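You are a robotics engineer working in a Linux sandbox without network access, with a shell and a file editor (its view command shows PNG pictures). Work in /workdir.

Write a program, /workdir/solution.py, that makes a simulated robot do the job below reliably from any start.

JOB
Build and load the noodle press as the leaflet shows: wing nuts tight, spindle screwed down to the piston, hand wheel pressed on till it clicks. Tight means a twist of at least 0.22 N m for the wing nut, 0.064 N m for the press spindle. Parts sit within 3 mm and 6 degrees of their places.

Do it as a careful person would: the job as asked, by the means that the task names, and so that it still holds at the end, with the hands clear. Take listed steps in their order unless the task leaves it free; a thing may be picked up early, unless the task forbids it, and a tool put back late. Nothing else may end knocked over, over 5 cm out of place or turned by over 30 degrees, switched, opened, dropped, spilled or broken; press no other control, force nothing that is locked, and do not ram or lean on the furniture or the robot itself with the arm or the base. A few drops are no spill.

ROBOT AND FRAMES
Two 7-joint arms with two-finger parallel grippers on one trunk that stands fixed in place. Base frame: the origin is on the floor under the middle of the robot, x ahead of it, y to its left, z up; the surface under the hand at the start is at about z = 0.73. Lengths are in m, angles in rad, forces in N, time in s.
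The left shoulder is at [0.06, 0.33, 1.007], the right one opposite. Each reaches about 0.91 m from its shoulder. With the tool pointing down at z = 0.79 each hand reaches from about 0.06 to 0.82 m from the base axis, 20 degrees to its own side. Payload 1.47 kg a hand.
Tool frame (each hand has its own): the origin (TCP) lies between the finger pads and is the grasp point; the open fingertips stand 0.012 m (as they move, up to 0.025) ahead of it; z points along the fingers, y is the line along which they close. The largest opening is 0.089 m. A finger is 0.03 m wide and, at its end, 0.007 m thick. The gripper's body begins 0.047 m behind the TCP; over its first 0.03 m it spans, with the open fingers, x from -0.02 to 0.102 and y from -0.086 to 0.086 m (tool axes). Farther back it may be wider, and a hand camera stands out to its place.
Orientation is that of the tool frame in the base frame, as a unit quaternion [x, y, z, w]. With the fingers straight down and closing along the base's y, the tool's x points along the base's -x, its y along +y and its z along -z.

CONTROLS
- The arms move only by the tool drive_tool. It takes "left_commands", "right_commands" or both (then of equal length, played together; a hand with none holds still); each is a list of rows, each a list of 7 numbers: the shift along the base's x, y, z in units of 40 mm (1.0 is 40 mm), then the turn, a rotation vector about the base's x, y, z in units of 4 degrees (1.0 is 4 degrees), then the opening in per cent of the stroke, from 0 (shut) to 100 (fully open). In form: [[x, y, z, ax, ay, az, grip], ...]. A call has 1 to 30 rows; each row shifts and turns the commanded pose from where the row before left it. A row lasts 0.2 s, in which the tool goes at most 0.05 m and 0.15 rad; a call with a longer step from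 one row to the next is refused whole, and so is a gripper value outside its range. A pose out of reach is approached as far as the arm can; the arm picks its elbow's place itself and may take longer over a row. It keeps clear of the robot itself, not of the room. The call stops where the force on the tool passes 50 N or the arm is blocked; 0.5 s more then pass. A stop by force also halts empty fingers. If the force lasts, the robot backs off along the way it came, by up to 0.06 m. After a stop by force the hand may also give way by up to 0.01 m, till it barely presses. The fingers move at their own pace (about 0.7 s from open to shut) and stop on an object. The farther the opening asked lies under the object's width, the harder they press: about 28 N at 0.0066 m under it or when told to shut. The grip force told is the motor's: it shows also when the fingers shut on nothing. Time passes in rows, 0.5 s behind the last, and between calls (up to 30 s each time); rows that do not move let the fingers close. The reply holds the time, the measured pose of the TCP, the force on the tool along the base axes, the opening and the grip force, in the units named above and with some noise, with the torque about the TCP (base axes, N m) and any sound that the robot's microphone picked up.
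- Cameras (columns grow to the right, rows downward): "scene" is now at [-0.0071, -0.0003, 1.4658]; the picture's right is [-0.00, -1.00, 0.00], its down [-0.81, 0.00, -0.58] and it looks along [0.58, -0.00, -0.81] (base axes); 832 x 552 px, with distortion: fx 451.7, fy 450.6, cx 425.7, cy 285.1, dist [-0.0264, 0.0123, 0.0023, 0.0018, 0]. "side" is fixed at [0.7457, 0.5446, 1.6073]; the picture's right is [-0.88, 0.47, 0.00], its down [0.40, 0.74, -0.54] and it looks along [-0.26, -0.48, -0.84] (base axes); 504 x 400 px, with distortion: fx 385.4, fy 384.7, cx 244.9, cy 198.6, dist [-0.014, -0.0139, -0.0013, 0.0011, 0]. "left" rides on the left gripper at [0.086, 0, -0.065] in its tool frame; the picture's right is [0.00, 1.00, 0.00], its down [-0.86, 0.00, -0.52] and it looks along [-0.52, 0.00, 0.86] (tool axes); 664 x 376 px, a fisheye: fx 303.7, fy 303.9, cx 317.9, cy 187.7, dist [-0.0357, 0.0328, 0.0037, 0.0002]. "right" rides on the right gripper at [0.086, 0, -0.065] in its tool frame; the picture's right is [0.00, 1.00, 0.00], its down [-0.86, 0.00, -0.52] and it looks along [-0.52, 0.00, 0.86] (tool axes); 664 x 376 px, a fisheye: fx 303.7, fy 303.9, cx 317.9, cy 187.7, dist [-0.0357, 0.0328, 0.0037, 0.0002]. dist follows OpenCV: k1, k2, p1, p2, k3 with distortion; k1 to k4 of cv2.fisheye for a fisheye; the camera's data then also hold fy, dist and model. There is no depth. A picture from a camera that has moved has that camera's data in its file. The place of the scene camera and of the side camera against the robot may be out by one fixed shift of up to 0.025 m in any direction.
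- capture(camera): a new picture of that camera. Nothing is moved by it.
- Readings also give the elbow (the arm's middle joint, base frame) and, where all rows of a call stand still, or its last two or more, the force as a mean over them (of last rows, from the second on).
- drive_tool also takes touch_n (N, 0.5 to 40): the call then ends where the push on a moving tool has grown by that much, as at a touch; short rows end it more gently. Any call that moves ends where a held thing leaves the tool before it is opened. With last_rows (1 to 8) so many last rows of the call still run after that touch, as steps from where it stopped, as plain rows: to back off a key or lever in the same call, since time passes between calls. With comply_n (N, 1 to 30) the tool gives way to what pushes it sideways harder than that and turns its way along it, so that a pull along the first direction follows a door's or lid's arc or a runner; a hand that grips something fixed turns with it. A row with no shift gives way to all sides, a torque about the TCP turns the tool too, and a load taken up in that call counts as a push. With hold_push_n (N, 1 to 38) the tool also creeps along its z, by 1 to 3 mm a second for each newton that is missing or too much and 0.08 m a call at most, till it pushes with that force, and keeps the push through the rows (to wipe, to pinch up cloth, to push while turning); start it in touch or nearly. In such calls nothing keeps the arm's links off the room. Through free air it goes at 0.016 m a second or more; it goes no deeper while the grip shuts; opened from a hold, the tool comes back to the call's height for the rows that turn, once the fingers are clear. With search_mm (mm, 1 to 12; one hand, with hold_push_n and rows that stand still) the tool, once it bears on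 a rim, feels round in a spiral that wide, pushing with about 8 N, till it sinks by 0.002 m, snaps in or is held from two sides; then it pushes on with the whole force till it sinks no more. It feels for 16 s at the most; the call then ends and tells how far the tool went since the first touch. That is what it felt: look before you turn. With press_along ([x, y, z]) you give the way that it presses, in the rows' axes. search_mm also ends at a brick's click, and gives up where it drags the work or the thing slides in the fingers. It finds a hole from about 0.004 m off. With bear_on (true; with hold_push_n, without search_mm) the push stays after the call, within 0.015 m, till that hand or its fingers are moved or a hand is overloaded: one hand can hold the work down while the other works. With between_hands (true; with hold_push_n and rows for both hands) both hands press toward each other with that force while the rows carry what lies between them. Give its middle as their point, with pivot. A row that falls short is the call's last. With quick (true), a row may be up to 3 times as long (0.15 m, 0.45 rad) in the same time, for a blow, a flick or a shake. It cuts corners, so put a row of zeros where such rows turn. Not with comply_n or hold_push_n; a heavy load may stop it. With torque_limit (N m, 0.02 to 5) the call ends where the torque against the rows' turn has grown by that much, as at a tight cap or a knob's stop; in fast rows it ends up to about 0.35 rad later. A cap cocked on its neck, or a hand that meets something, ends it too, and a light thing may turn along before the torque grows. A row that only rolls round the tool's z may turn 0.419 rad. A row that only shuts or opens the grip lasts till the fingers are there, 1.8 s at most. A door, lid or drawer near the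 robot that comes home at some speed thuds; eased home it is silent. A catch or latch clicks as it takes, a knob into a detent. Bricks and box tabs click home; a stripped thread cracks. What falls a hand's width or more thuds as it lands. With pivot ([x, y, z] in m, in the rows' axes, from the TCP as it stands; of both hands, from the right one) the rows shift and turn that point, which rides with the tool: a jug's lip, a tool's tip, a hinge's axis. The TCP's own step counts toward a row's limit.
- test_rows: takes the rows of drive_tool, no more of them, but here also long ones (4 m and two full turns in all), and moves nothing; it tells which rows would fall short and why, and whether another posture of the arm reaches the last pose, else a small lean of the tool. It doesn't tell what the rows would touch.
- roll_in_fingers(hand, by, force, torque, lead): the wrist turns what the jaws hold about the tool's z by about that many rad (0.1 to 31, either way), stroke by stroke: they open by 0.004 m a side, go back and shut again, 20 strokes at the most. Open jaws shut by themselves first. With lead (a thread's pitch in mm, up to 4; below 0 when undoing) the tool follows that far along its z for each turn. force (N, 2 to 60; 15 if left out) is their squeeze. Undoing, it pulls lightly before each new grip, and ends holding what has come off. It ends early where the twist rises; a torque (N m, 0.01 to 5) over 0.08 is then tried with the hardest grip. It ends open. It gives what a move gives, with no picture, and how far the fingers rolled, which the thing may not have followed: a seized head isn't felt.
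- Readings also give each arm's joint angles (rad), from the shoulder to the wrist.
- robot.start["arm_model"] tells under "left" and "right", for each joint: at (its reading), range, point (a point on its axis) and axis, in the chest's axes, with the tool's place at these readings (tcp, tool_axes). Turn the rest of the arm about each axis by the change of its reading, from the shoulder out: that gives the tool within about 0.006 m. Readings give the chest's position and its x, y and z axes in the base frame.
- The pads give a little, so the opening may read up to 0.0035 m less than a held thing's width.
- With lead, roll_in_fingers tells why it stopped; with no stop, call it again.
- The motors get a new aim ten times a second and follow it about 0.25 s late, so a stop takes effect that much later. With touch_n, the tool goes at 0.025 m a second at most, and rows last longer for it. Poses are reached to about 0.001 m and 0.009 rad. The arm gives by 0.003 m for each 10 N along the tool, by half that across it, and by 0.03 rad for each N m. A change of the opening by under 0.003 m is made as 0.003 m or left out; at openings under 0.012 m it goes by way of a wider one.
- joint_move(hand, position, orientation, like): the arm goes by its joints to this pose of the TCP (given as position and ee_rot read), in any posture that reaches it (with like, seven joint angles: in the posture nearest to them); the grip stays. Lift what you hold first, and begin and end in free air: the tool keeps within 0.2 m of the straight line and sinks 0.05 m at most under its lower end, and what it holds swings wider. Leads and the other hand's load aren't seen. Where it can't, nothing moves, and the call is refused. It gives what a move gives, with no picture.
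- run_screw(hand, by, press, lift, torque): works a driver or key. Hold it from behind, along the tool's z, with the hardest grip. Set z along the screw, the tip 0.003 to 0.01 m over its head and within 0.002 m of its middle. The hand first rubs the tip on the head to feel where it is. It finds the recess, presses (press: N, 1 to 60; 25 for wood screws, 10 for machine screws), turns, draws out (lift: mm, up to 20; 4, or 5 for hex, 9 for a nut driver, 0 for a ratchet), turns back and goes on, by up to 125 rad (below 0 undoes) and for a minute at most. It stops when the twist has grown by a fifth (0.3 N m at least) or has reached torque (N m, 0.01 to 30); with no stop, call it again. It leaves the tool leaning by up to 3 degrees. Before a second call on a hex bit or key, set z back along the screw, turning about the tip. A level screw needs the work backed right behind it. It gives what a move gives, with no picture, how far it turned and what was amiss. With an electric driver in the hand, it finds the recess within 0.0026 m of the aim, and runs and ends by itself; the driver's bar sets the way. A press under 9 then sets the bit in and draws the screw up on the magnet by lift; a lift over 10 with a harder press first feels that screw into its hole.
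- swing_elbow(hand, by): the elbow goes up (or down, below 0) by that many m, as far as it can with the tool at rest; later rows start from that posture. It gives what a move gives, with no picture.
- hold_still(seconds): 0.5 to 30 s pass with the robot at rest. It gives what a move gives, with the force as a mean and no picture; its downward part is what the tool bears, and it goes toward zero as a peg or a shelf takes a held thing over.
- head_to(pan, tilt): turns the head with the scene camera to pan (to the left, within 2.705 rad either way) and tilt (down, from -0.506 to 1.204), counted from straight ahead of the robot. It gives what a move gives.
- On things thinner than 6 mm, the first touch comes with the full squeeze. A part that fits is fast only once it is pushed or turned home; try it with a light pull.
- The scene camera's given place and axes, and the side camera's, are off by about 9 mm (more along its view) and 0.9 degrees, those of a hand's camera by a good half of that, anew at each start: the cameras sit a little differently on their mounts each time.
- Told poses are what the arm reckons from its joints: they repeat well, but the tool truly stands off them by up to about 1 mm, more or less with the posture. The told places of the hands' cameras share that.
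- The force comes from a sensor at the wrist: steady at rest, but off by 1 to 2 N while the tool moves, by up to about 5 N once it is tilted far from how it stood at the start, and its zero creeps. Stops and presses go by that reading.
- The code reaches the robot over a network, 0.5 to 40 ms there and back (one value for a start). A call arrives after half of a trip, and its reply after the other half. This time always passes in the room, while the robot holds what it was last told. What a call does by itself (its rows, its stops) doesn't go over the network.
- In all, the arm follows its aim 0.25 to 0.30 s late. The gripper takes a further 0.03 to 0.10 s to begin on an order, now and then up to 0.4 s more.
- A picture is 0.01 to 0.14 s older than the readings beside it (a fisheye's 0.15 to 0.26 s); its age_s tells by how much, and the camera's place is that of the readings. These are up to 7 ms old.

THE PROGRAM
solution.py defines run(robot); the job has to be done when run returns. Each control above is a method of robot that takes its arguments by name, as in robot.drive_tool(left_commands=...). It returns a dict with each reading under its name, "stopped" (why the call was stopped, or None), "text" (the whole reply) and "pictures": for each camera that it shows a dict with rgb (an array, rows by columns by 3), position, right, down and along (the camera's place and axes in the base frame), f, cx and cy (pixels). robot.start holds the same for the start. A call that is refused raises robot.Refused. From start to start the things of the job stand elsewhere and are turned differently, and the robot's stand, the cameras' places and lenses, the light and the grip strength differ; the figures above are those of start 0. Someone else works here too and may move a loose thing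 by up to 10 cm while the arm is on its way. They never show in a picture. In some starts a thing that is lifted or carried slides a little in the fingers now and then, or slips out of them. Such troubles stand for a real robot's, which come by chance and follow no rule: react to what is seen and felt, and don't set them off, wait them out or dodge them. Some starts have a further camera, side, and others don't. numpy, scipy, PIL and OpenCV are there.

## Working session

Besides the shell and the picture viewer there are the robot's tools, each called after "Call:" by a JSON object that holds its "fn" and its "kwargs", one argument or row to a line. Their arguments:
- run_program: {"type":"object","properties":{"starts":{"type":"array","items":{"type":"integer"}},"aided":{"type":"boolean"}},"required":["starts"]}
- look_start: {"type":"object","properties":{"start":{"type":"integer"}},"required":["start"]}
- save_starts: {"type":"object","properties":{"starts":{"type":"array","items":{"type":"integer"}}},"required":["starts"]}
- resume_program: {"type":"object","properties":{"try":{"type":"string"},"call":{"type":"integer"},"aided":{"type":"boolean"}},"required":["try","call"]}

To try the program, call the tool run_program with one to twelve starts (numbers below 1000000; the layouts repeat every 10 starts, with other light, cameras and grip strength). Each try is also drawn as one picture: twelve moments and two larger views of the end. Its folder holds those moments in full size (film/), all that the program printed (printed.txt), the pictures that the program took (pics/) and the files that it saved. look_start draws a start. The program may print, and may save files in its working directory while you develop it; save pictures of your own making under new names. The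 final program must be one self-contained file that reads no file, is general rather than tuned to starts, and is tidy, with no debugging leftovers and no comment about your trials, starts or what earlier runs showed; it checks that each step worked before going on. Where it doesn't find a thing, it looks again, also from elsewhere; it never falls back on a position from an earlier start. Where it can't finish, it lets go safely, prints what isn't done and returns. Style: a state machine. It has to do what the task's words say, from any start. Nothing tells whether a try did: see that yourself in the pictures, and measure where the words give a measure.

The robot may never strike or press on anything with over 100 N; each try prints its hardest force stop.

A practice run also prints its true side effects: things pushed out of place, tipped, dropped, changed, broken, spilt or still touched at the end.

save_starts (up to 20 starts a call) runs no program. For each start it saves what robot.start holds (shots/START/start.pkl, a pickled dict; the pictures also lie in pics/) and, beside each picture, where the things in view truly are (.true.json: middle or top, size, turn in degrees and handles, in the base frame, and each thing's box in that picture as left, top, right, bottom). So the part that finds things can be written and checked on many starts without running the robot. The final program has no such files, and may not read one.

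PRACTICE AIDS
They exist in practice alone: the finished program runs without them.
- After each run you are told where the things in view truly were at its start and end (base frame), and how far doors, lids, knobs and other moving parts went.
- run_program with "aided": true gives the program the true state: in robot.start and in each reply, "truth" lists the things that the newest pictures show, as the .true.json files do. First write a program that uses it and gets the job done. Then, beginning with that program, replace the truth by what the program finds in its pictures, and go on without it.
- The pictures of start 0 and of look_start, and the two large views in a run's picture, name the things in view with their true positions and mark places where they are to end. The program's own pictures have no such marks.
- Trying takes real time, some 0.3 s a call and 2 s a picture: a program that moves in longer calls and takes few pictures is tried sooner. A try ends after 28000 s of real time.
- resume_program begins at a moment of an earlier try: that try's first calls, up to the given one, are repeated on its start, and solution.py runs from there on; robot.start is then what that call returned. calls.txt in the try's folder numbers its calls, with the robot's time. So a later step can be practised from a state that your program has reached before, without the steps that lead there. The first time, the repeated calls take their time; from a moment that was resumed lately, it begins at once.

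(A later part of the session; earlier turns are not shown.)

```bash
cd /workdir && cat src/00_head.py src/60_arm.py src/80_steps.py src/85_bench.py
```

```text
"""Builds and loads the noodle press as its leaflet shows."""

import contextlib
import functools
import itertools
from dataclasses import dataclass, field, replace

import cv2
import numpy as np
from scipy.optimize import least_squares
from scipy.spatial import cKDTree
from scipy.spatial.transform import Rotation

# ---------------------------------------------------------------- the arms

SHOULDER = np.array([0.06, 0.33, 1.007])
UPPER_ARM, FOREARM, ARM_SPAN = 0.298, 0.351, 0.640
WRIST_RANGE = np.radians(155)


class Trouble(Exception):
    """Something did not go as planned; the job takes stock and tries again."""


def pointing(position, heading, lean=0.0, roll=0.0):
    """A tool pose: the camera toward the heading, the gripper leaning toward the camera and rolled sideways."""
    return frame(position) @ turn("ZYX", heading, lean, 180 + roll)


def plumb(position, tool):
    """A tool pose that points straight down and closes along the same line as the given one."""
    return standing(*position, yaw_of(tool)) @ turn("y", 180)


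def line(start, goal, step, turn_step=0.12):
    """The poses along the shortest way from the start to the goal, the start left out."""
    twist = np.r_[goal[:3, 3] - start[:3, 3], Rotation.from_matrix(goal[:3, :3] @ start[:3, :3].T).as_rotvec()]
    count = int(max(np.linalg.norm(twist[:3]) / step, np.linalg.norm(twist[3:]) / turn_step)) + 1
    return [twisted(start, twist * (k + 1) / count) for k in range(count)]


class Arm:
    def __init__(self, robot, name, side):
        self.robot, self.name, self.side = robot, name, side
        self.shoulder = SHOULDER * (1, side, 1)
        self.opening, self.sounds = FULL_OPENING, ""
        self.read(robot.start)
        self.aim = self.pose
        picture = robot.start["pictures"][name]
        self.mount = frame((picture["position"] - self.pose[:3, 3]) @ camera_axes(picture))

    def read(self, reply):
        self.reply = reply
        self.pose = frame(reply[f"{self.name}_position"], Rotation.from_quat(reply[f"{self.name}_ee_rot"]).as_matrix())
        self.width = reply[f"{self.name}_width"]
        self.squeeze = reply[f"{self.name}_finger_force"]
        self.force = np.array(reply.get(f"{self.name}_mean force", reply[f"{self.name}_contact_force"]))
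        self.torque = np.array(reply[f"{self.name}_torque"])
        self.joints, self.elbow = reply[f"{self.name}_joint angles"], reply[f"{self.name}_elbow"]
        self.sounds += "".join(line for line in reply["text"].splitlines() if "heard" in line)

    @property
    def wrist_roll(self):
        return np.degrees(self.posture(self.aim)[6])

    @property
    def drift(self):
        """How far the arm has left its plain posture as it worked: by an elbow that went sideways or a wrist that flipped."""
        return max(abs(self.joints[2]), abs(self.joints[4]) - 1.2, np.pi * (self.joints[5] < 0))

    def grips(self, grasp):
        return abs(self.width - (grasp.shut or grasp.width)) < 0.004 and self.squeeze > 1.2

    def wrist(self, tools):
        """Where the wrist's middle stands for these tool poses: it sits off the tool's axis, toward the shoulder."""
        along = tools[..., :3, 2]
        flange = tools[..., :3, 3] - 0.247 * along
        inward = self.shoulder - flange
        inward = inward - (inward * along).sum(-1, keepdims=True) * along
        return flange + 0.076 * inward / np.linalg.norm(inward, axis=-1, keepdims=True)

    def stretch(self, tools):
        return np.linalg.norm(self.wrist(tools) - self.shoulder, axis=-1)

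    def bend(self, tools):
        """How well the tool, on its swing from straight down, stays out of line with the forearm: there the wrist may flip."""
        away, along = self.wrist(tools) - self.shoulder, tools[..., :3, 2]
        span, ahead = np.linalg.norm(away, axis=-1), away[..., :2] @ (1, 1j)
        dip = np.arccos(np.clip((span ** 2 + FOREARM ** 2 - UPPER_ARM ** 2) / (2 * span * FOREARM), -1, 1)) - np.arcsin(away[..., 2] / span)
        level = along[..., :2] @ (1, 1j) * np.abs(ahead) / ahead
        return np.hypot(np.maximum(-level.real * np.sin(dip) - along[..., 2] * np.cos(dip), 0), level.imag)

    def bearing(self, tools):
        away = tools[..., :3, 3] - 0.247 * tools[..., :3, 2] - self.shoulder
        return np.arctan2(away[..., 1], away[..., 0])

    def posture(self, tools):
        """Tool poses as position, swing away from straight down and roll of the wrist."""
        along = tools[..., :3, 2]
        axis = np.cross(-UP, along)
        sine = np.linalg.norm(axis, axis=-1, keepdims=True) + 1e-12
        swing = axis / sine * np.arctan2(sine, -along[..., 2:])
        level = Rotation.from_rotvec(-swing).apply(np.array(tools[..., :3, 0]))
        roll = wrapped(np.arctan2(level[..., 1], level[..., 0]) - self.bearing(tools), 2 * np.pi)
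        return np.concatenate([tools[..., :3, 3], swing, roll[..., None]], -1)

    def tool_in(self, posture):
        swung = frame(posture[:3], Rotation.from_rotvec(posture[3:6]).as_matrix())
        return swung @ pointing((0, 0, 0), np.degrees(posture[6] + self.bearing(swung @ turn("x", 180))))

    def drawn_in(self, tool):
        """The pose, brought toward the shoulder as far as it takes to be in reach."""
        away = (self.wrist(tool) - self.shoulder) * (1, 1, 0)
        return shifted(tool, -1.1 * max(self.stretch(tool) - ARM_SPAN, 0) * away / np.linalg.norm(away))

    def sweep(self, start, goal):
        """The poses from the start to the goal on a way that never winds the wrist past its end."""
        first, last = self.posture(start), self.posture(goal)
        if gap(start, self.aim) < 0.3 and np.trace(start[:3, :3].T @ self.aim[:3, :3]) > 2.99:
            first[6] = self.side * self.joints[6] + wrapped(first[6] - self.side * self.joints[6], 2 * np.pi)
        change = last - first
        turning = np.linalg.norm(change[3:6]) + abs(change[6] + self.bearing(goal) - self.bearing(start))
        count = int(max(np.linalg.norm(change[:3]) / 0.035, turning / 0.125)) + 1
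        return [self.drawn_in(self.tool_in(first + change * k / count)) for k in range(1, count)] + [goal]

    def rows(self, poses):
        steps = zip([self.aim, *poses], poses)
        grip = float(np.clip(100 * self.opening / FULL_OPENING, 0, 100))
        return [[*((b[:3, 3] - a[:3, 3]) / 0.04).tolist(),
                 *(Rotation.from_matrix(b[:3, :3] @ a[:3, :3].T).as_rotvec(degrees=True) / 4).tolist(), grip] for a, b in steps]

    def drive(self, poses, **options):
        """Goes through the poses, a row for each; tells why the arm stopped on the way, if it did."""
        for first in range(0, len(poses), 30):
            batch = poses[first:first + 30]
            self.read(self.robot.drive_tool(**{f"{self.name}_commands": self.rows(batch)}, **options))
            self.aim = batch[-1]
            if self.reply["stopped"] or gap(self.aim, self.pose) > 0.012:
                self.aim = self.pose
                return self.reply["stopped"] or "the arm fell short"
        return None

    def follow(self, poses):
        """Goes through the poses in free air and comes to rest."""
        dense = [pose for a, b in zip([self.aim, *poses], poses) for pose in line(a, b, 0.045, 0.14)]
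        stopped = self.drive(dense + poses[-1:] * 3)
        if stopped:
            raise Trouble(stopped)
        self.aim = line(self.aim, self.pose, np.inf, np.inf)[0] if gap(self.aim, self.pose) > 0.003 else self.eased()

    def eased(self):
        """The aim, moved part of the way to the reading: the joints' coarse steps average out, a lasting offset does not."""
        turn_off = Rotation.from_matrix(self.pose[:3, :3] @ self.aim[:3, :3].T).as_rotvec()
        return twisted(self.aim, 0.35 * np.r_[self.pose[:3, 3] - self.aim[:3, 3], turn_off])

    def move(self, goal, step=0.015):
        self.follow(line(self.aim, goal, step, 0.08))

    def feel(self, goal, step, push=3.5):
        """Goes toward the goal until the tool touches something; tells whether it did."""
        stopped = self.drive(line(self.aim, goal, step, 0.03) + [goal], touch_n=push)
        if stopped and "force on the tool" not in stopped:
            raise Trouble(stopped)
        return bool(stopped)

    def with_roll(self, tool, degrees):
        """The pose, turned about the tool's axis till the wrist's roll is that many degrees."""
        return tool @ turn("z", np.degrees(self.posture(tool)[6]) - degrees)

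    def roll(self, degrees, pace, advance=0.0, **options):
        """Turns the tool about its own axis and moves it along it; tells why it stopped early, if it did."""
        shares = (*spaced(0, 1, pace / abs(degrees))[1:], 1, 1)
        return self.drive([self.aim @ frame(share * advance * UP) @ turn("z", share * degrees) for share in shares], **options)

    def lift_elbow(self):
        self.read(self.robot.swing_elbow(hand=self.name, by=0.4))

    def straighten_out(self, goal):
        """Goes by the joints to a pose in free air near the shoulder, and into the plain posture."""
        like = np.array([-self.side * self.bearing(goal), -0.6, 0, 2.2, 0, 1.55, self.side * self.posture(goal)[6]])
        self.read(self.robot.joint_move(hand=self.name, position=goal[:3, 3].tolist(), like=like.tolist(),
                                        orientation=Rotation.from_matrix(goal[:3, :3]).as_quat().tolist()))
        self.aim = self.pose

    def resting_twist(self):
        """The torque about the upright, as the mean of a few readings at rest."""
        twists = [self.torque[2]]
        for _ in range(2):
            self.drive([self.aim])
            twists.append(self.torque[2])
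        return np.mean(twists)

    def set_opening(self, opening):
        self.opening = min(opening, FULL_OPENING)
        self.drive([self.aim] * 3)

    def look(self):
        picture = self.robot.capture(camera=self.name)["pictures"][self.name]
        return View(picture, self.pose, self.width, self.mount)


# ---------------------------------------------------------------- the leaflet's steps

@dataclass(frozen=True)
class Step:
    """One part to put in place. In the frame of the part that receives it: its place, and the height of the mouth.
    It may be let slide so far, and be aimed by so much play toward the press's axis.
    A part with a catch stops that high over its place and is screwed or pressed from there.
    The push is that with which it feels for the mouth."""
    kind: str
    receiver: str
    place: tuple
    mouth: float
    slide: float = 0.0
    play: float = 0.0
    catch: float = 0.0
    push: float = 3.5


def leaflet_steps():
    tip, yoke = ROD_TOP + 0.003, PLATE + 0.050
    bridge = yoke + EYE + 0.070

    def on_rods(kind, z, **more):
        return [Step(kind, "base", (side * ROD_X, ROD_Y, z), tip, **more) for side in SIDES]

    return [Step("bowl", "base", (0, ROD_Y, PLATE), RING_TOP),
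            Step("copper die", "base", (-DIE_X, DIE_Y, PLATE), RING_TOP),
            Step("black die", "base", (DIE_X, DIE_Y, PLATE), RING_TOP),
            Step("sieve", "bowl", (0, 0, 0.005), 0.012, play=0.003),
            *on_rods("short pillar", PLATE, slide=0.06),
            Step("yoke", "base", (0, ROD_Y, yoke), tip, slide=0.01),
            Step("brass die", "yoke", (0, 0, 0), EYE, slide=0.003, play=0.0004),
            Step("seal", "brass die", (0, 0, 0.012), 0.024, slide=0.014, play=0.0004),
            Step("barrel", "brass die", (0, 0, 0.016), 0.024, play=0.0004),
            Step("dough", "barrel", (0, 0, -0.012), 0.050, slide=0.04, play=0.0004),
            Step("piston", "barrel", (0, 0, 0.036), 0.050, slide=0.01, play=0.0004),
            *on_rods("long pillar", yoke + EYE, slide=0.02),
            Step("bridge", "base", (0, ROD_Y, bridge), tip),
            *on_rods("wing nut", bridge + EYE, catch=0.008),
            Step("spindle", "bridge", (0, 0, -0.006), 0.020, catch=0.008),
            Step("wheel", "spindle", (0, 0, 0.064), 0.075, catch=0.004, push=8.0)]


@dataclass(frozen=True)
class Thread:
    """How a part is screwed home. In degrees: the whole turn, that of a stroke and that of a row. The height of the
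    fingertips over the part's place, and the opening that clears it. The twists at which it bears and is tight."""
    whole: float
    stroke: float
    pace: float
    tips: float
    clear: float
    bearing: float
    tight: float


THREADS = {"wing nut": Thread(2100, 180, 22, 0.0035, 0.056, 0.15, 0.42),
           "spindle": Thread(1400, 270, 12, 0.0510, 0.044, 0.09, 0.16)}


# ---------------------------------------------------------------- what is known of the table

STOCK = {"base": 1, "stand": 1, "yoke": 1, "bridge": 1, "bowl": 1, "sieve": 1, "brass die": 1, "copper die": 1,
         "black die": 1, "wheel": 1, "seal": 1, "barrel": 1, "long pillar": 2, "short pillar": 2, "piston": 1,
         "dough": 1, "wing nut": 2, "spindle": 1}
SPINDLE_AT_REST = 80
TILTS = np.array([0, 20, 40, 60, 75, 90])


def upright(thing, z):
    return standing(*thing.middle[:2], z, yaw_of(thing.pose))


def resting(shape, tilt, spin):
    """The pose in which the shape, spun about its own axis and tilted, touches a table under the origin."""
    pose = turn("YZ", tilt, spin)
    return shifted(pose, -np.r_[carry(pose, shape.middle)[:2], carry(pose, shape.skin)[:, 2].min()])


class Bench:
    """The things of the job, those of them that are built into the press, and points on all other things."""

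    def __init__(self):
        self.things, self.built, self.clutter = [], [], np.zeros((0, 3))

    def named(self, kind):
        return next((thing for thing in self.built + self.things if thing.kind == kind), None)

    def loose(self, kind):
        return [thing for thing in self.things if thing.kind == kind and thing not in self.built and not thing.missing]

    def besides(self, thing):
        return [other for other in self.things if other is not thing]

    def obstacles(self, without=None):
        return Obstacles(np.vstack([np.zeros((1, 3)), *(other.skin for other in self.besides(without))]))

    def planner(self, thing):
        return Planner(thing, self.besides(thing), self.clutter)

    def burden(self, thing):
        """A loose part that lies on the thing, or else the thing itself."""
        lifted = thing.skin + 0.012 * UP
        return next((other for kind in PATCHES for other in self.loose(kind)
                     if other is not thing and other.holds(lifted, 0.001).any()), thing)

    def place(self, step):
        """Where the step's part is to stand."""
        base = self.named("base").pose
        spot = carry(self.named(step.receiver).pose, step.place)
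        inward = (carry(base, (0, ROD_Y, 0)) - spot) * (0.5, 0.5, 0)
        return standing(*(spot + inward * min(1, step.play / (np.linalg.norm(inward) + 1e-9))), yaw_of(base))

    def seat(self, step):
        place = self.place(step)
        turns = range(0, 360, 180 if step.kind in ("yoke", "bridge") else 15)
        poses = np.array([shifted(place, step.catch * UP) @ turn("z", yaw) for yaw in turns])
        return Seat(poses, place[2, 3] - step.place[2] + step.mouth, step.slide)

    def offset(self, thing, step):
        """How far the thing is from the step's place: to the side, upward, and in tilt."""
        away, tilt = thing.middle - carry(self.place(step), thing.shape.middle), tilt_of(thing.pose)
        return np.linalg.norm(away[:2]), away[2], min(tilt, 180 - tilt) if thing.kind in REVERSIBLE else tilt

    def free_seats(self, thing, most_tilt):
        """Seats on the bare table, well within the reach of both hands; the most upright and the best first."""
        others = self.obstacles(thing).sparse
        spots = grid(spaced(0.33, 0.62, 0.02), spaced(-0.34, 0.34, 0.02), [TABLE])
        free = cKDTree(np.vstack([others.points, self.clutter])[:, :2]).query(spots[:, :2])[0]
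        far = np.linalg.norm(np.abs(spots) - SHOULDER * (1, -1, 1), axis=1)
        costs = np.maximum(far - 0.66, 0) + 0.1 * np.linalg.norm(spots - thing.middle, axis=1) - 2 * np.minimum(free, 0.11)
        chosen = []
        for _ in range(6):
            chosen.append(spots[costs.argmin()])
            costs[np.linalg.norm(spots - chosen[-1], axis=1) < 0.07] = np.inf
        tilts = [SPINDLE_AT_REST] if thing.kind == "spindle" else TILTS[TILTS <= most_tilt]
        for tilt, spot in itertools.product(tilts, chosen):
            rests = [resting(thing.shape, tilt, spin) for spin in range(0, 360, 90 if tilt else 360)]
            poses = np.array([standing(*spot, yaw) @ rest for yaw in range(0, 360, 15) for rest in rests])
            poses = poses[others.distances(thing.shape, poses).min(1) > 0.02]
            if len(poses):
                yield Seat(poses, poses[0, 2, 3] + 0.002, 0.014, final=False, on_press=False)

    def move_press(self, pose):
        base = self.named("base")
        change = pose @ np.linalg.inv(base.pose)
        for thing in (base, *self.built):
            thing.pose = change @ thing.pose

    def sight_press(self, views, receiver, known):
        """Measures the base anew, with all that stands on it, and then the part that receives the next one.
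        Where the base is out of sight, that part alone shows that the press has not moved."""
        base, receiver = self.named("base"), self.named(receiver)
        seen = tracked(base, views, known, 0.002)
        base_seen = seen.score > 0.6 * sure("base")
        if base_seen:
            self.move_press(seen.pose)
        if receiver is not base:
            seen = tracked(receiver, views, known, 0.002, SLIDING)
            if base_seen and seen.score > 0.6 * sure(receiver.kind):
                receiver.pose = seen.pose
        if not base_seen and seen.score < 0.6 * sure(receiver.kind):
            base.missing = True
            raise Trouble("the press is not where it was")

    def take_stock(self, views, area):
        """Checks the loose things in the area against the views, and looks there for those that are missing."""
        for thing in self.things:
            inside = all(low < at < high for at, (low, high) in zip(thing.middle, area))
            if inside and thing.kind != "leaflet" and thing not in self.built:
                self.check_on(thing, views)
        chart = Chart(views, area)
        for kind, count in STOCK.items():
            known = [thing for thing in self.things if not thing.missing]
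            for new in find(kind, count - sum(thing.kind == kind for thing in known), chart, known):
                lost = [thing for thing in self.things if thing.kind == kind and thing.missing]
                self.update(min(lost, key=lambda thing: gap(thing.pose, new.pose)), new) if lost else self.things.append(new)

    def check_on(self, thing, views):
        known = [other for other in self.things if not other.missing]
        seen = fitted(thing, views, known, 0.003)
        if seen.score < 0.5 and thing.kind in PATCHES:
            seen = max(seen, fitted(thing, views, known, 0.008, FREE), key=lambda fit: fit.score + 0.05 * (fit is seen))
        thing.missing = True
        if seen.score > sure(thing.kind):
            self.update(thing, seen)

    def update(self, thing, seen):
        if thing.kind == "base":
            self.move_press(seen.pose)
        thing.pose, thing.missing = seen.pose, False
        for floor in (TABLE, TABLE + PLATE):
            if tilt_of(thing.pose) < 4 and abs(thing.pose[2, 3] - floor) < 0.003:
                thing.pose = upright(thing, floor)
```

```bash
cd /workdir && cat src/10_geometry.py src/20_parts.py
```

```text
# ---------------------------------------------------------------- geometry

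UP = np.array([0.0, 0.0, 1.0])
SKIN_STEP = 0.004
EDGE_STEP = 0.003
GRAZE = 0.0003
RANDOM = np.random.default_rng(0)


def frame(position=(0, 0, 0), rotation=None):
    pose = np.eye(4)
    pose[:3, 3] = position
    if rotation is not None:
        pose[:3, :3] = rotation
    return pose


def turn(axes, *degrees):
    return frame(rotation=Rotation.from_euler(axes, np.squeeze(degrees), degrees=True).as_matrix())


def standing(x, y, z, yaw=0.0):
    return frame((x, y, z)) @ turn("z", yaw)


def carry(pose, points):
    return np.asarray(points) @ pose[:3, :3].T + pose[:3, 3]


def shifted(pose, shift):
    return frame(shift) @ pose


def twisted(pose, twist):
    """The pose shifted by twist[:3] and turned about its own origin by twist[3:]."""
    return frame(pose[:3, 3] + twist[:3], Rotation.from_rotvec(twist[3:]).as_matrix() @ pose[:3, :3])


def yaw_of(pose):
    """Heading of the x axis in degrees, taken from the y axis so that a lean does not disturb it."""
    return np.degrees(np.arctan2(-pose[0, 1], pose[1, 1]))


def tilt_of(pose):
    return np.degrees(np.arccos(np.clip(pose[2, 2], -1, 1)))


def gap(a, b):
    return float(np.linalg.norm(a[:3, 3] - b[:3, 3]))


def wrapped(degrees, period=360.0):
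    return (degrees + period / 2) % period - period / 2


def spaced(low, high, step):
    return np.linspace(low, high, max(2, int(np.ceil(abs(high - low) / step)) + 1))


def grid(*axes):
    return np.stack(np.meshgrid(*axes, indexing="ij"), -1).reshape(-1, len(axes))


def noise(*size):
    return RANDOM.standard_normal(size)


def segment(a, b):
    """Points inside the line from a to b, each with the line's direction."""
    a, b = np.asarray(a, float), np.asarray(b, float)
    length = np.linalg.norm(b - a)
    count = max(1, int(length / EDGE_STEP))
    along = (np.arange(count)[:, None] + 0.5) / count
    return np.hstack([a + along * (b - a), np.tile((b - a) / length, (count, 1))])


class Tube:
    """An upright cylinder with an optional bore."""

    def __init__(self, colour, outer, inner, low, high, x=0.0, y=0.0, drawn=True):
        self.colour, self.outer, self.inner, self.low, self.high = colour, outer, inner, low, high
        self.centre, self.drawn = np.array([x, y, 0.0]), drawn

    def circle(self, radius, z, step):
        count = max(16, int(2 * np.pi * radius / step))
        angle = np.arange(count) * 2 * np.pi / count
        cos, sin = np.cos(angle), np.sin(angle)
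        return np.column_stack([self.centre[0] + radius * cos, self.centre[1] + radius * sin, z + 0 * cos,
                                -sin, cos, 0 * cos])

    def edges(self):
        radii = [self.outer, self.inner] if self.inner else [self.outer]
        return np.vstack([self.circle(r, z, EDGE_STEP) for r in radii for z in (self.low, self.high)])

    def patches(self):
        """Small convex pieces that make up the solid, each by its corners."""
        rims = np.stack([self.circle(r, z, np.inf)[:, :3] for r in (self.outer, self.inner) for z in (self.low, self.high)], 1)
        return np.hstack([rims, np.roll(rims, 1, 0)])

    def outline(self, eye):
        away = eye[:2] - self.centre[:2]
        distance = np.linalg.norm(away)
        if distance < 1.5 * self.outer:
            return []
        angles = np.arctan2(away[1], away[0]) + np.arccos(self.outer / distance) * np.array([-1, 1])
        feet = [self.centre + self.outer * np.array([np.cos(a), np.sin(a), 0]) for a in angles]
        return [segment(foot + self.low * UP, foot + self.high * UP) for foot in feet]

    def skin(self):
        walls = [(r, z) for r in (self.outer, self.inner) if r for z in spaced(self.low, self.high, SKIN_STEP)]
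        ends = [(r, z) for r in spaced(self.inner, self.outer, SKIN_STEP) for z in (self.low, self.high)]
        return np.vstack([self.circle(r, z, SKIN_STEP)[:, :3] for r, z in sorted(set(walls + ends))])

    def distance(self, points):
        """How far the points are at least outside the solid; below zero inside it."""
        radius = np.linalg.norm(points[:, :2] - self.centre[:2], axis=1)
        bore = self.inner - radius if self.inner else radius - self.outer
        return np.max([radius - self.outer, bore, self.low - points[:, 2], points[:, 2] - self.high], 0)

    def blocks(self, start, ray):
        start = start - self.centre
        a = (ray[:, :2] ** 2).sum(1) + 1e-12
        b = (start[:, :2] * ray[:, :2]).sum(1)
        c = (start[:, :2] ** 2).sum(1)

        def within(radius):
            root = np.sqrt(np.maximum(b * b - a * (c - radius * radius), 0))
            return (-b - root) / a, (-b + root) / a

        ends = (np.array([[self.low + GRAZE], [self.high - GRAZE]]) - start[:, 2]) / (ray[:, 2] + 1e-12)
        enter, leave = within(self.outer - GRAZE)
        enter = np.maximum(np.maximum(enter, ends.min(0)), 0)
        leave = np.minimum(np.minimum(leave, ends.max(0)), 1)
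        if not self.inner:
            return leave > enter
        bore_in, bore_out = within(self.inner + GRAZE)
        return (leave > enter) & ((enter < bore_in) | (leave > bore_out))


class Prism:
    """A convex outline in the x-z plane, drawn out along y."""

    def __init__(self, colour, corners, y_low, y_high, drawn=True):
        self.colour, self.drawn = colour, drawn
        self.sides = (min(y_low, y_high), max(y_low, y_high))
        self.corners = np.array(corners, float)
        self.spans = list(zip(self.corners, np.roll(self.corners, -1, 0)))
        planes = [[0, -1, 0, self.sides[0]], [0, 1, 0, -self.sides[1]]]
        for a, b in self.spans:
            normal = np.array([b[1] - a[1], a[0] - b[0]]) / np.linalg.norm(b - a)
            normal *= np.sign(normal @ (a - self.corners.mean(0)))
            planes.append([normal[0], 0, normal[1], -normal @ a])
        self.planes = np.array(planes)
        self.vertices = np.array([(x, y, z) for x, z in corners for y in self.sides])

    def edges(self):
        lines = [segment((a[0], y, a[1]), (b[0], y, b[1])) for a, b in self.spans for y in self.sides]
        return np.vstack(lines + [segment((x, self.sides[0], z), (x, self.sides[1], z)) for x, z in self.corners])

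    def patches(self):
        return self.edges()[None, :, :3]

    def outline(self, eye):
        return []

    def skin(self):
        low, high = self.corners.min(0), self.corners.max(0)
        ends = grid(spaced(low[0], high[0], SKIN_STEP), self.sides, spaced(low[1], high[1], SKIN_STEP))
        rim = np.vstack([a + spaced(0, 1, SKIN_STEP / np.linalg.norm(b - a))[1:, None] * (b - a) for a, b in self.spans])
        walls = [np.insert(rim, 1, y, axis=1) for y in spaced(*self.sides, SKIN_STEP)[1:-1]]
        return np.vstack([ends[self.distance(ends) < 1e-6], *walls])

    def distance(self, points):
        return (self.planes[:, :3] @ points.T + self.planes[:, 3:]).max(0)

    def blocks(self, start, ray):
        speed = ray @ self.planes[:, :3].T + 1e-12
        cross = -(start @ self.planes[:, :3].T + self.planes[:, 3] + GRAZE) / speed
        return np.where(speed > 0, cross, 1).min(1) > np.where(speed < 0, cross, 0).max(1)


def box(colour, xs, ys, zs, drawn=True):
    return Prism(colour, [(xs[0], zs[0]), (xs[1], zs[0]), (xs[1], zs[1]), (xs[0], zs[1])], *ys, drawn)


class Shape:
    """A rigid union of solids, with the edges that a camera can see on it and points all over its surface."""

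    def __init__(self, *solids):
        self.solids = solids
        skins = [solid.skin() for solid in solids]
        skins = [skin[~self.buried(skin, solid, -1e-4)] for solid, skin in zip(solids, skins)]
        self.skin = np.vstack(skins)
        self.colours = np.concatenate([[solid.colour] * len(skin) for solid, skin in zip(solids, skins)])
        self.low, self.high = self.skin.min(0), self.skin.max(0)
        self.middle = (self.low + self.high) / 2
        self.radius = np.linalg.norm(self.skin - self.middle, axis=1).max()
        self.round = all(isinstance(solid, Tube) for solid in solids)

    def fixed_edges(self):
        return np.vstack([self.exposed(solid, solid.edges()) for solid in self.solids if solid.drawn])

    def halo(self):
        """Points in the air close around the shape."""
        points = grid(*[spaced(low - 0.007, high + 0.007, 0.003) for low, high in zip(self.low, self.high)])
        return points[self.holds(points, 0.007) & ~self.holds(points, 0.003)]

    def buried(self, points, own, margin):
        return np.any([np.zeros(len(points), bool)] + [s.distance(points) < margin for s in self.solids if s is not own], 0)

    def exposed(self, solid, edges):
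        return edges[~self.buried(edges[:, :3], solid, 1e-4)]

    def edges(self, eye):
        outlines = [self.exposed(s, line) for s in self.solids if s.drawn for line in s.outline(eye)]
        return np.vstack([self.fixed_edges, *outlines])

    def holds(self, points, margin=0.0):
        return self.buried(points, None, margin)

    def hides(self, pose, points, eye):
        """Which of the points this shape, standing at the pose, hides from the eye."""
        rays = eye - points
        to_middle = carry(pose, self.middle) - points
        along = np.clip((to_middle * rays).sum(1) / (rays * rays).sum(1), 0, 1)
        near = np.linalg.norm(to_middle - along[:, None] * rays, axis=1) < self.radius
        if near.any():
            start, ray = carry(np.linalg.inv(pose), points[near]), rays[near] @ pose[:3, :3]
            near[near] = np.any([solid.blocks(start, ray) for solid in self.solids], 0)
        return near


# ---------------------------------------------------------------- the parts and the hand

TABLE = 0.730
PLATE = 0.014
RING_TOP = PLATE + 0.004
ROD_X, ROD_Y, ROD_TOP = 0.095, 0.013, 0.176
DIE_X, DIE_Y = 0.0885, -0.0315
EYE = 0.012
RIB = 0.024
SIDES = (-1, 1)


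def die(colour):
    return Shape(Tube(colour, 0.026, 0.0213, 0.012, 0.024), Tube(colour, 0.0205, 0.017, 0, 0.0119),
                 Tube(colour, 0.017, 0, 0, 0.004, drawn=False))


def cross_piece(outer, inner, height):
    """The yoke or the bridge: a middle ring with a bar and an eye on either side."""
    bars = [box("steel", (side * (outer - 0.004), side * 0.086), (-0.0105, 0.0105), (0, EYE)) for side in SIDES]
    eyes = [Tube("steel", 0.0147, 0.005, 0, EYE, x=side * ROD_X) for side in SIDES]
    return Shape(Tube("steel", outer, inner, 0, height), *bars, *eyes)


def wing(side):
    corners = [(0.008, 0.001), (0.020, 0.009), (0.021, 0.0215), (0.012, 0.0215), (0.008, 0.010)]
    return Prism("brass", [(side * x, z) for x, z in corners], -0.002, 0.002)


SHAPES = {
    "base": Shape(Tube("green", 0.0425, 0.0395, PLATE, RING_TOP - 0.001, y=ROD_Y),
                  box("green", (-0.125, 0.125), (-0.065, 0.065), (0, PLATE - 0.002)),
                  box("green", (-0.123, 0.123), (-0.063, 0.063), (0.001, PLATE), drawn=False),
                  *[Tube("green", 0.0252, 0.022, PLATE, RING_TOP, side * DIE_X, DIE_Y) for side in SIDES],
                  *[Tube("chrome", 0.004, 0, PLATE, ROD_TOP, side * ROD_X, ROD_Y) for side in SIDES]),
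    "rod": Shape(Tube("chrome", 0.004, 0, PLATE, ROD_TOP)),
    "stand": Shape(Tube("beech", 0.018, 0.0067, 0.012, 0.041, x=0.045),
                   box("beech", (-0.085, 0.085), (-0.035, 0.035), (0, 0.012)),
                   box("beech", (-0.046, -0.034), (-0.028, 0.028), (0.012, RIB))),
    "bowl": Shape(Tube("blue", 0.045, 0.042, 0.026, 0.029), Tube("white", 0.043, 0.040, 0.016, 0.0259, drawn=False),
                  Tube("white", 0.040, 0.037, 0.003, 0.016, drawn=False), Tube("white", 0.037, 0, 0, 0.003, drawn=False)),
    "sieve": Shape(Tube("bamboo", 0.0295, 0.0265, 0, 0.038), Tube("bamboo", 0.0264, 0, 0.001, 0.003, drawn=False)),
    "short pillar": Shape(Tube("walnut", 0.0123, 0.005, 0, 0.050)),
    "long pillar": Shape(Tube("walnut", 0.0123, 0.005, 0, 0.070)),
    "yoke": cross_piece(0.0293, 0.0217, EYE),
    "bridge": cross_piece(0.016, 0.0065, 0.020),
    "brass die": die("brass"),
    "copper die": die("copper"),
    "black die": die("black"),
    "seal": Shape(Tube("red", 0.020, 0.017, 0, 0.004)),
    "barrel": Shape(Tube("brass", 0.020, 0.0173, 0, 0.050)),
    "dough": Shape(Tube("white", 0.016, 0, 0.003, 0.045), Tube("white", 0.013, 0, 0, 0.048)),
    "piston": Shape(Tube("walnut", 0.0165, 0, 0, 0.024)),
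    "wing nut": Shape(Tube("brass", 0.009, 0.0043, 0, 0.010), wing(-1), wing(1)),
    "spindle": Shape(Tube("chrome", 0.014, 0, 0.0521, 0.064), Tube("chrome", 0.005, 0, 0, 0.016),
                     Tube("chrome", 0.006, 0, 0.016, 0.052), Tube("chrome", 0.0048, 0, 0.0641, 0.075)),
    "wheel": Shape(Tube("red", 0.0288, 0.022, 0.002, 0.0118), Tube("red", 0.0268, 0.024, 0.012, 0.014),
                   Tube("red", 0.011, 0.006, 0, 0.014), Tube("red", 0.0218, 0.0112, 0.001, 0.008, drawn=False)),
    "leaflet": Shape(Prism("white", [(0, 0), (0.165, 0), (0.165, 0.286)], -0.212, 0.212)),
}

# Brightness, red over green and green over blue of each material, as logarithms against the table's: middle and spread.
TINTS = {
    "table": ((-0.2, 0.01, 0.02), (0.5, 0.05, 0.09)),
    "side table": ((-0.3, -0.40, -0.10), (0.5, 0.10, 0.10)),
    "brass": ((-0.70, 0.15, 0.65), (0.6, 0.12, 0.28)),
    "copper": ((-0.90, 0.52, 0.23), (0.6, 0.18, 0.20)),
    "black": ((-1.20, -0.10, -0.26), (0.6, 0.08, 0.12)),
    "steel": ((-0.25, -0.10, -0.24), (0.6, 0.05, 0.08)),
    "chrome": ((-0.35, -0.08, -0.17), (0.6, 0.05, 0.09)),
    "white": ((0.00, -0.07, -0.17), (0.4, 0.04, 0.06)),
    "blue": ((-0.30, -0.11, -0.33), (0.5, 0.06, 0.12)),
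    "walnut": ((-0.65, 0.24, 0.13), (0.5, 0.08, 0.12)),
    "red": ((-0.85, 0.75, -0.08), (0.5, 0.30, 0.18)),
    "bamboo": ((-0.70, 0.08, 0.16), (0.4, 0.05, 0.10)),
    "beech": ((-0.30, 0.14, 0.10), (0.4, 0.07, 0.10)),
    "green": ((-0.90, -0.32, -0.14), (0.5, 0.08, 0.10)),
}


def likeness(tint, colour):
    middle, spread = TINTS[colour]
    return np.exp((tint - np.float32(middle)) ** 2 @ (-0.5 / np.float32(spread) ** 2))


@dataclass(eq=False)
class Thing:
    kind: str
    pose: np.ndarray
    score: float = 0.0
    missing: bool = False

    @property
    def shape(self):
        return SHAPES[self.kind]

    @property
    def middle(self):
        return carry(self.pose, self.shape.middle)

    @property
    def skin(self):
        return carry(self.pose, self.shape.skin)

    def holds(self, points, margin=0.0):
        return self.shape.holds(carry(np.linalg.inv(self.pose), points), margin)


FULL_OPENING = 0.089
FINGERS = [4, 5, 8, 9]
PAD_SETBACK = 0.0015


def fingertip(opening):
    """How far the fingertips stand ahead of the TCP: the fingers swing on links."""
    return np.sqrt(0.055 ** 2 - (opening / 2 - 0.009) ** 2) - 0.0296


@functools.cache
def hand_shape(opening_mm):
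    half, tip = opening_mm / 2000, fingertip(opening_mm / 1000)
    knuckle = np.interp(half, (0, 0.0155, 0.029, 0.0445), (0.055, 0.068, 0.077, 0.087))
    solids = [Prism("dark", [(-0.022, -0.047), (0.022, -0.047), (0.038, -0.14), (0.038, -0.17), (-0.038, -0.17),
                             (-0.038, -0.14)], -0.053, 0.053),
              box("dark", (-0.058, -0.028), (-0.018, 0.018), (-0.135, -0.087)),
              Prism("dark", [(0.076, -0.076), (0.098, -0.063), (0.113, -0.088), (0.091, -0.101)], -0.014, 0.014),
              Prism("dark", [(0.036, -0.116), (0.082, -0.089), (0.088, -0.098), (0.038, -0.129)], -0.006, 0.006)]
    for side in SIDES:
        solids += [box("dark", (-0.015, 0.015), (side * half, side * (half + 0.007)), (tip - 0.008, tip)),
                   box("dark", (-0.016, 0.016), (side * half, side * (half + 0.013)), (tip - 0.045, tip - 0.008)),
                   box("dark", (-0.015, 0.015), (side * half, side * (half + 0.026)), (tip - 0.066, tip - 0.042)),
                   box("dark", (-0.009, 0.009), (side * (half + 0.02), side * knuckle), (tip - 0.092, tip - 0.056))]
    return Shape(*solids)


@functools.cache
def finger_shape(opening_mm):
    return Shape(*hand_shape(opening_mm).solids[4:])
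```

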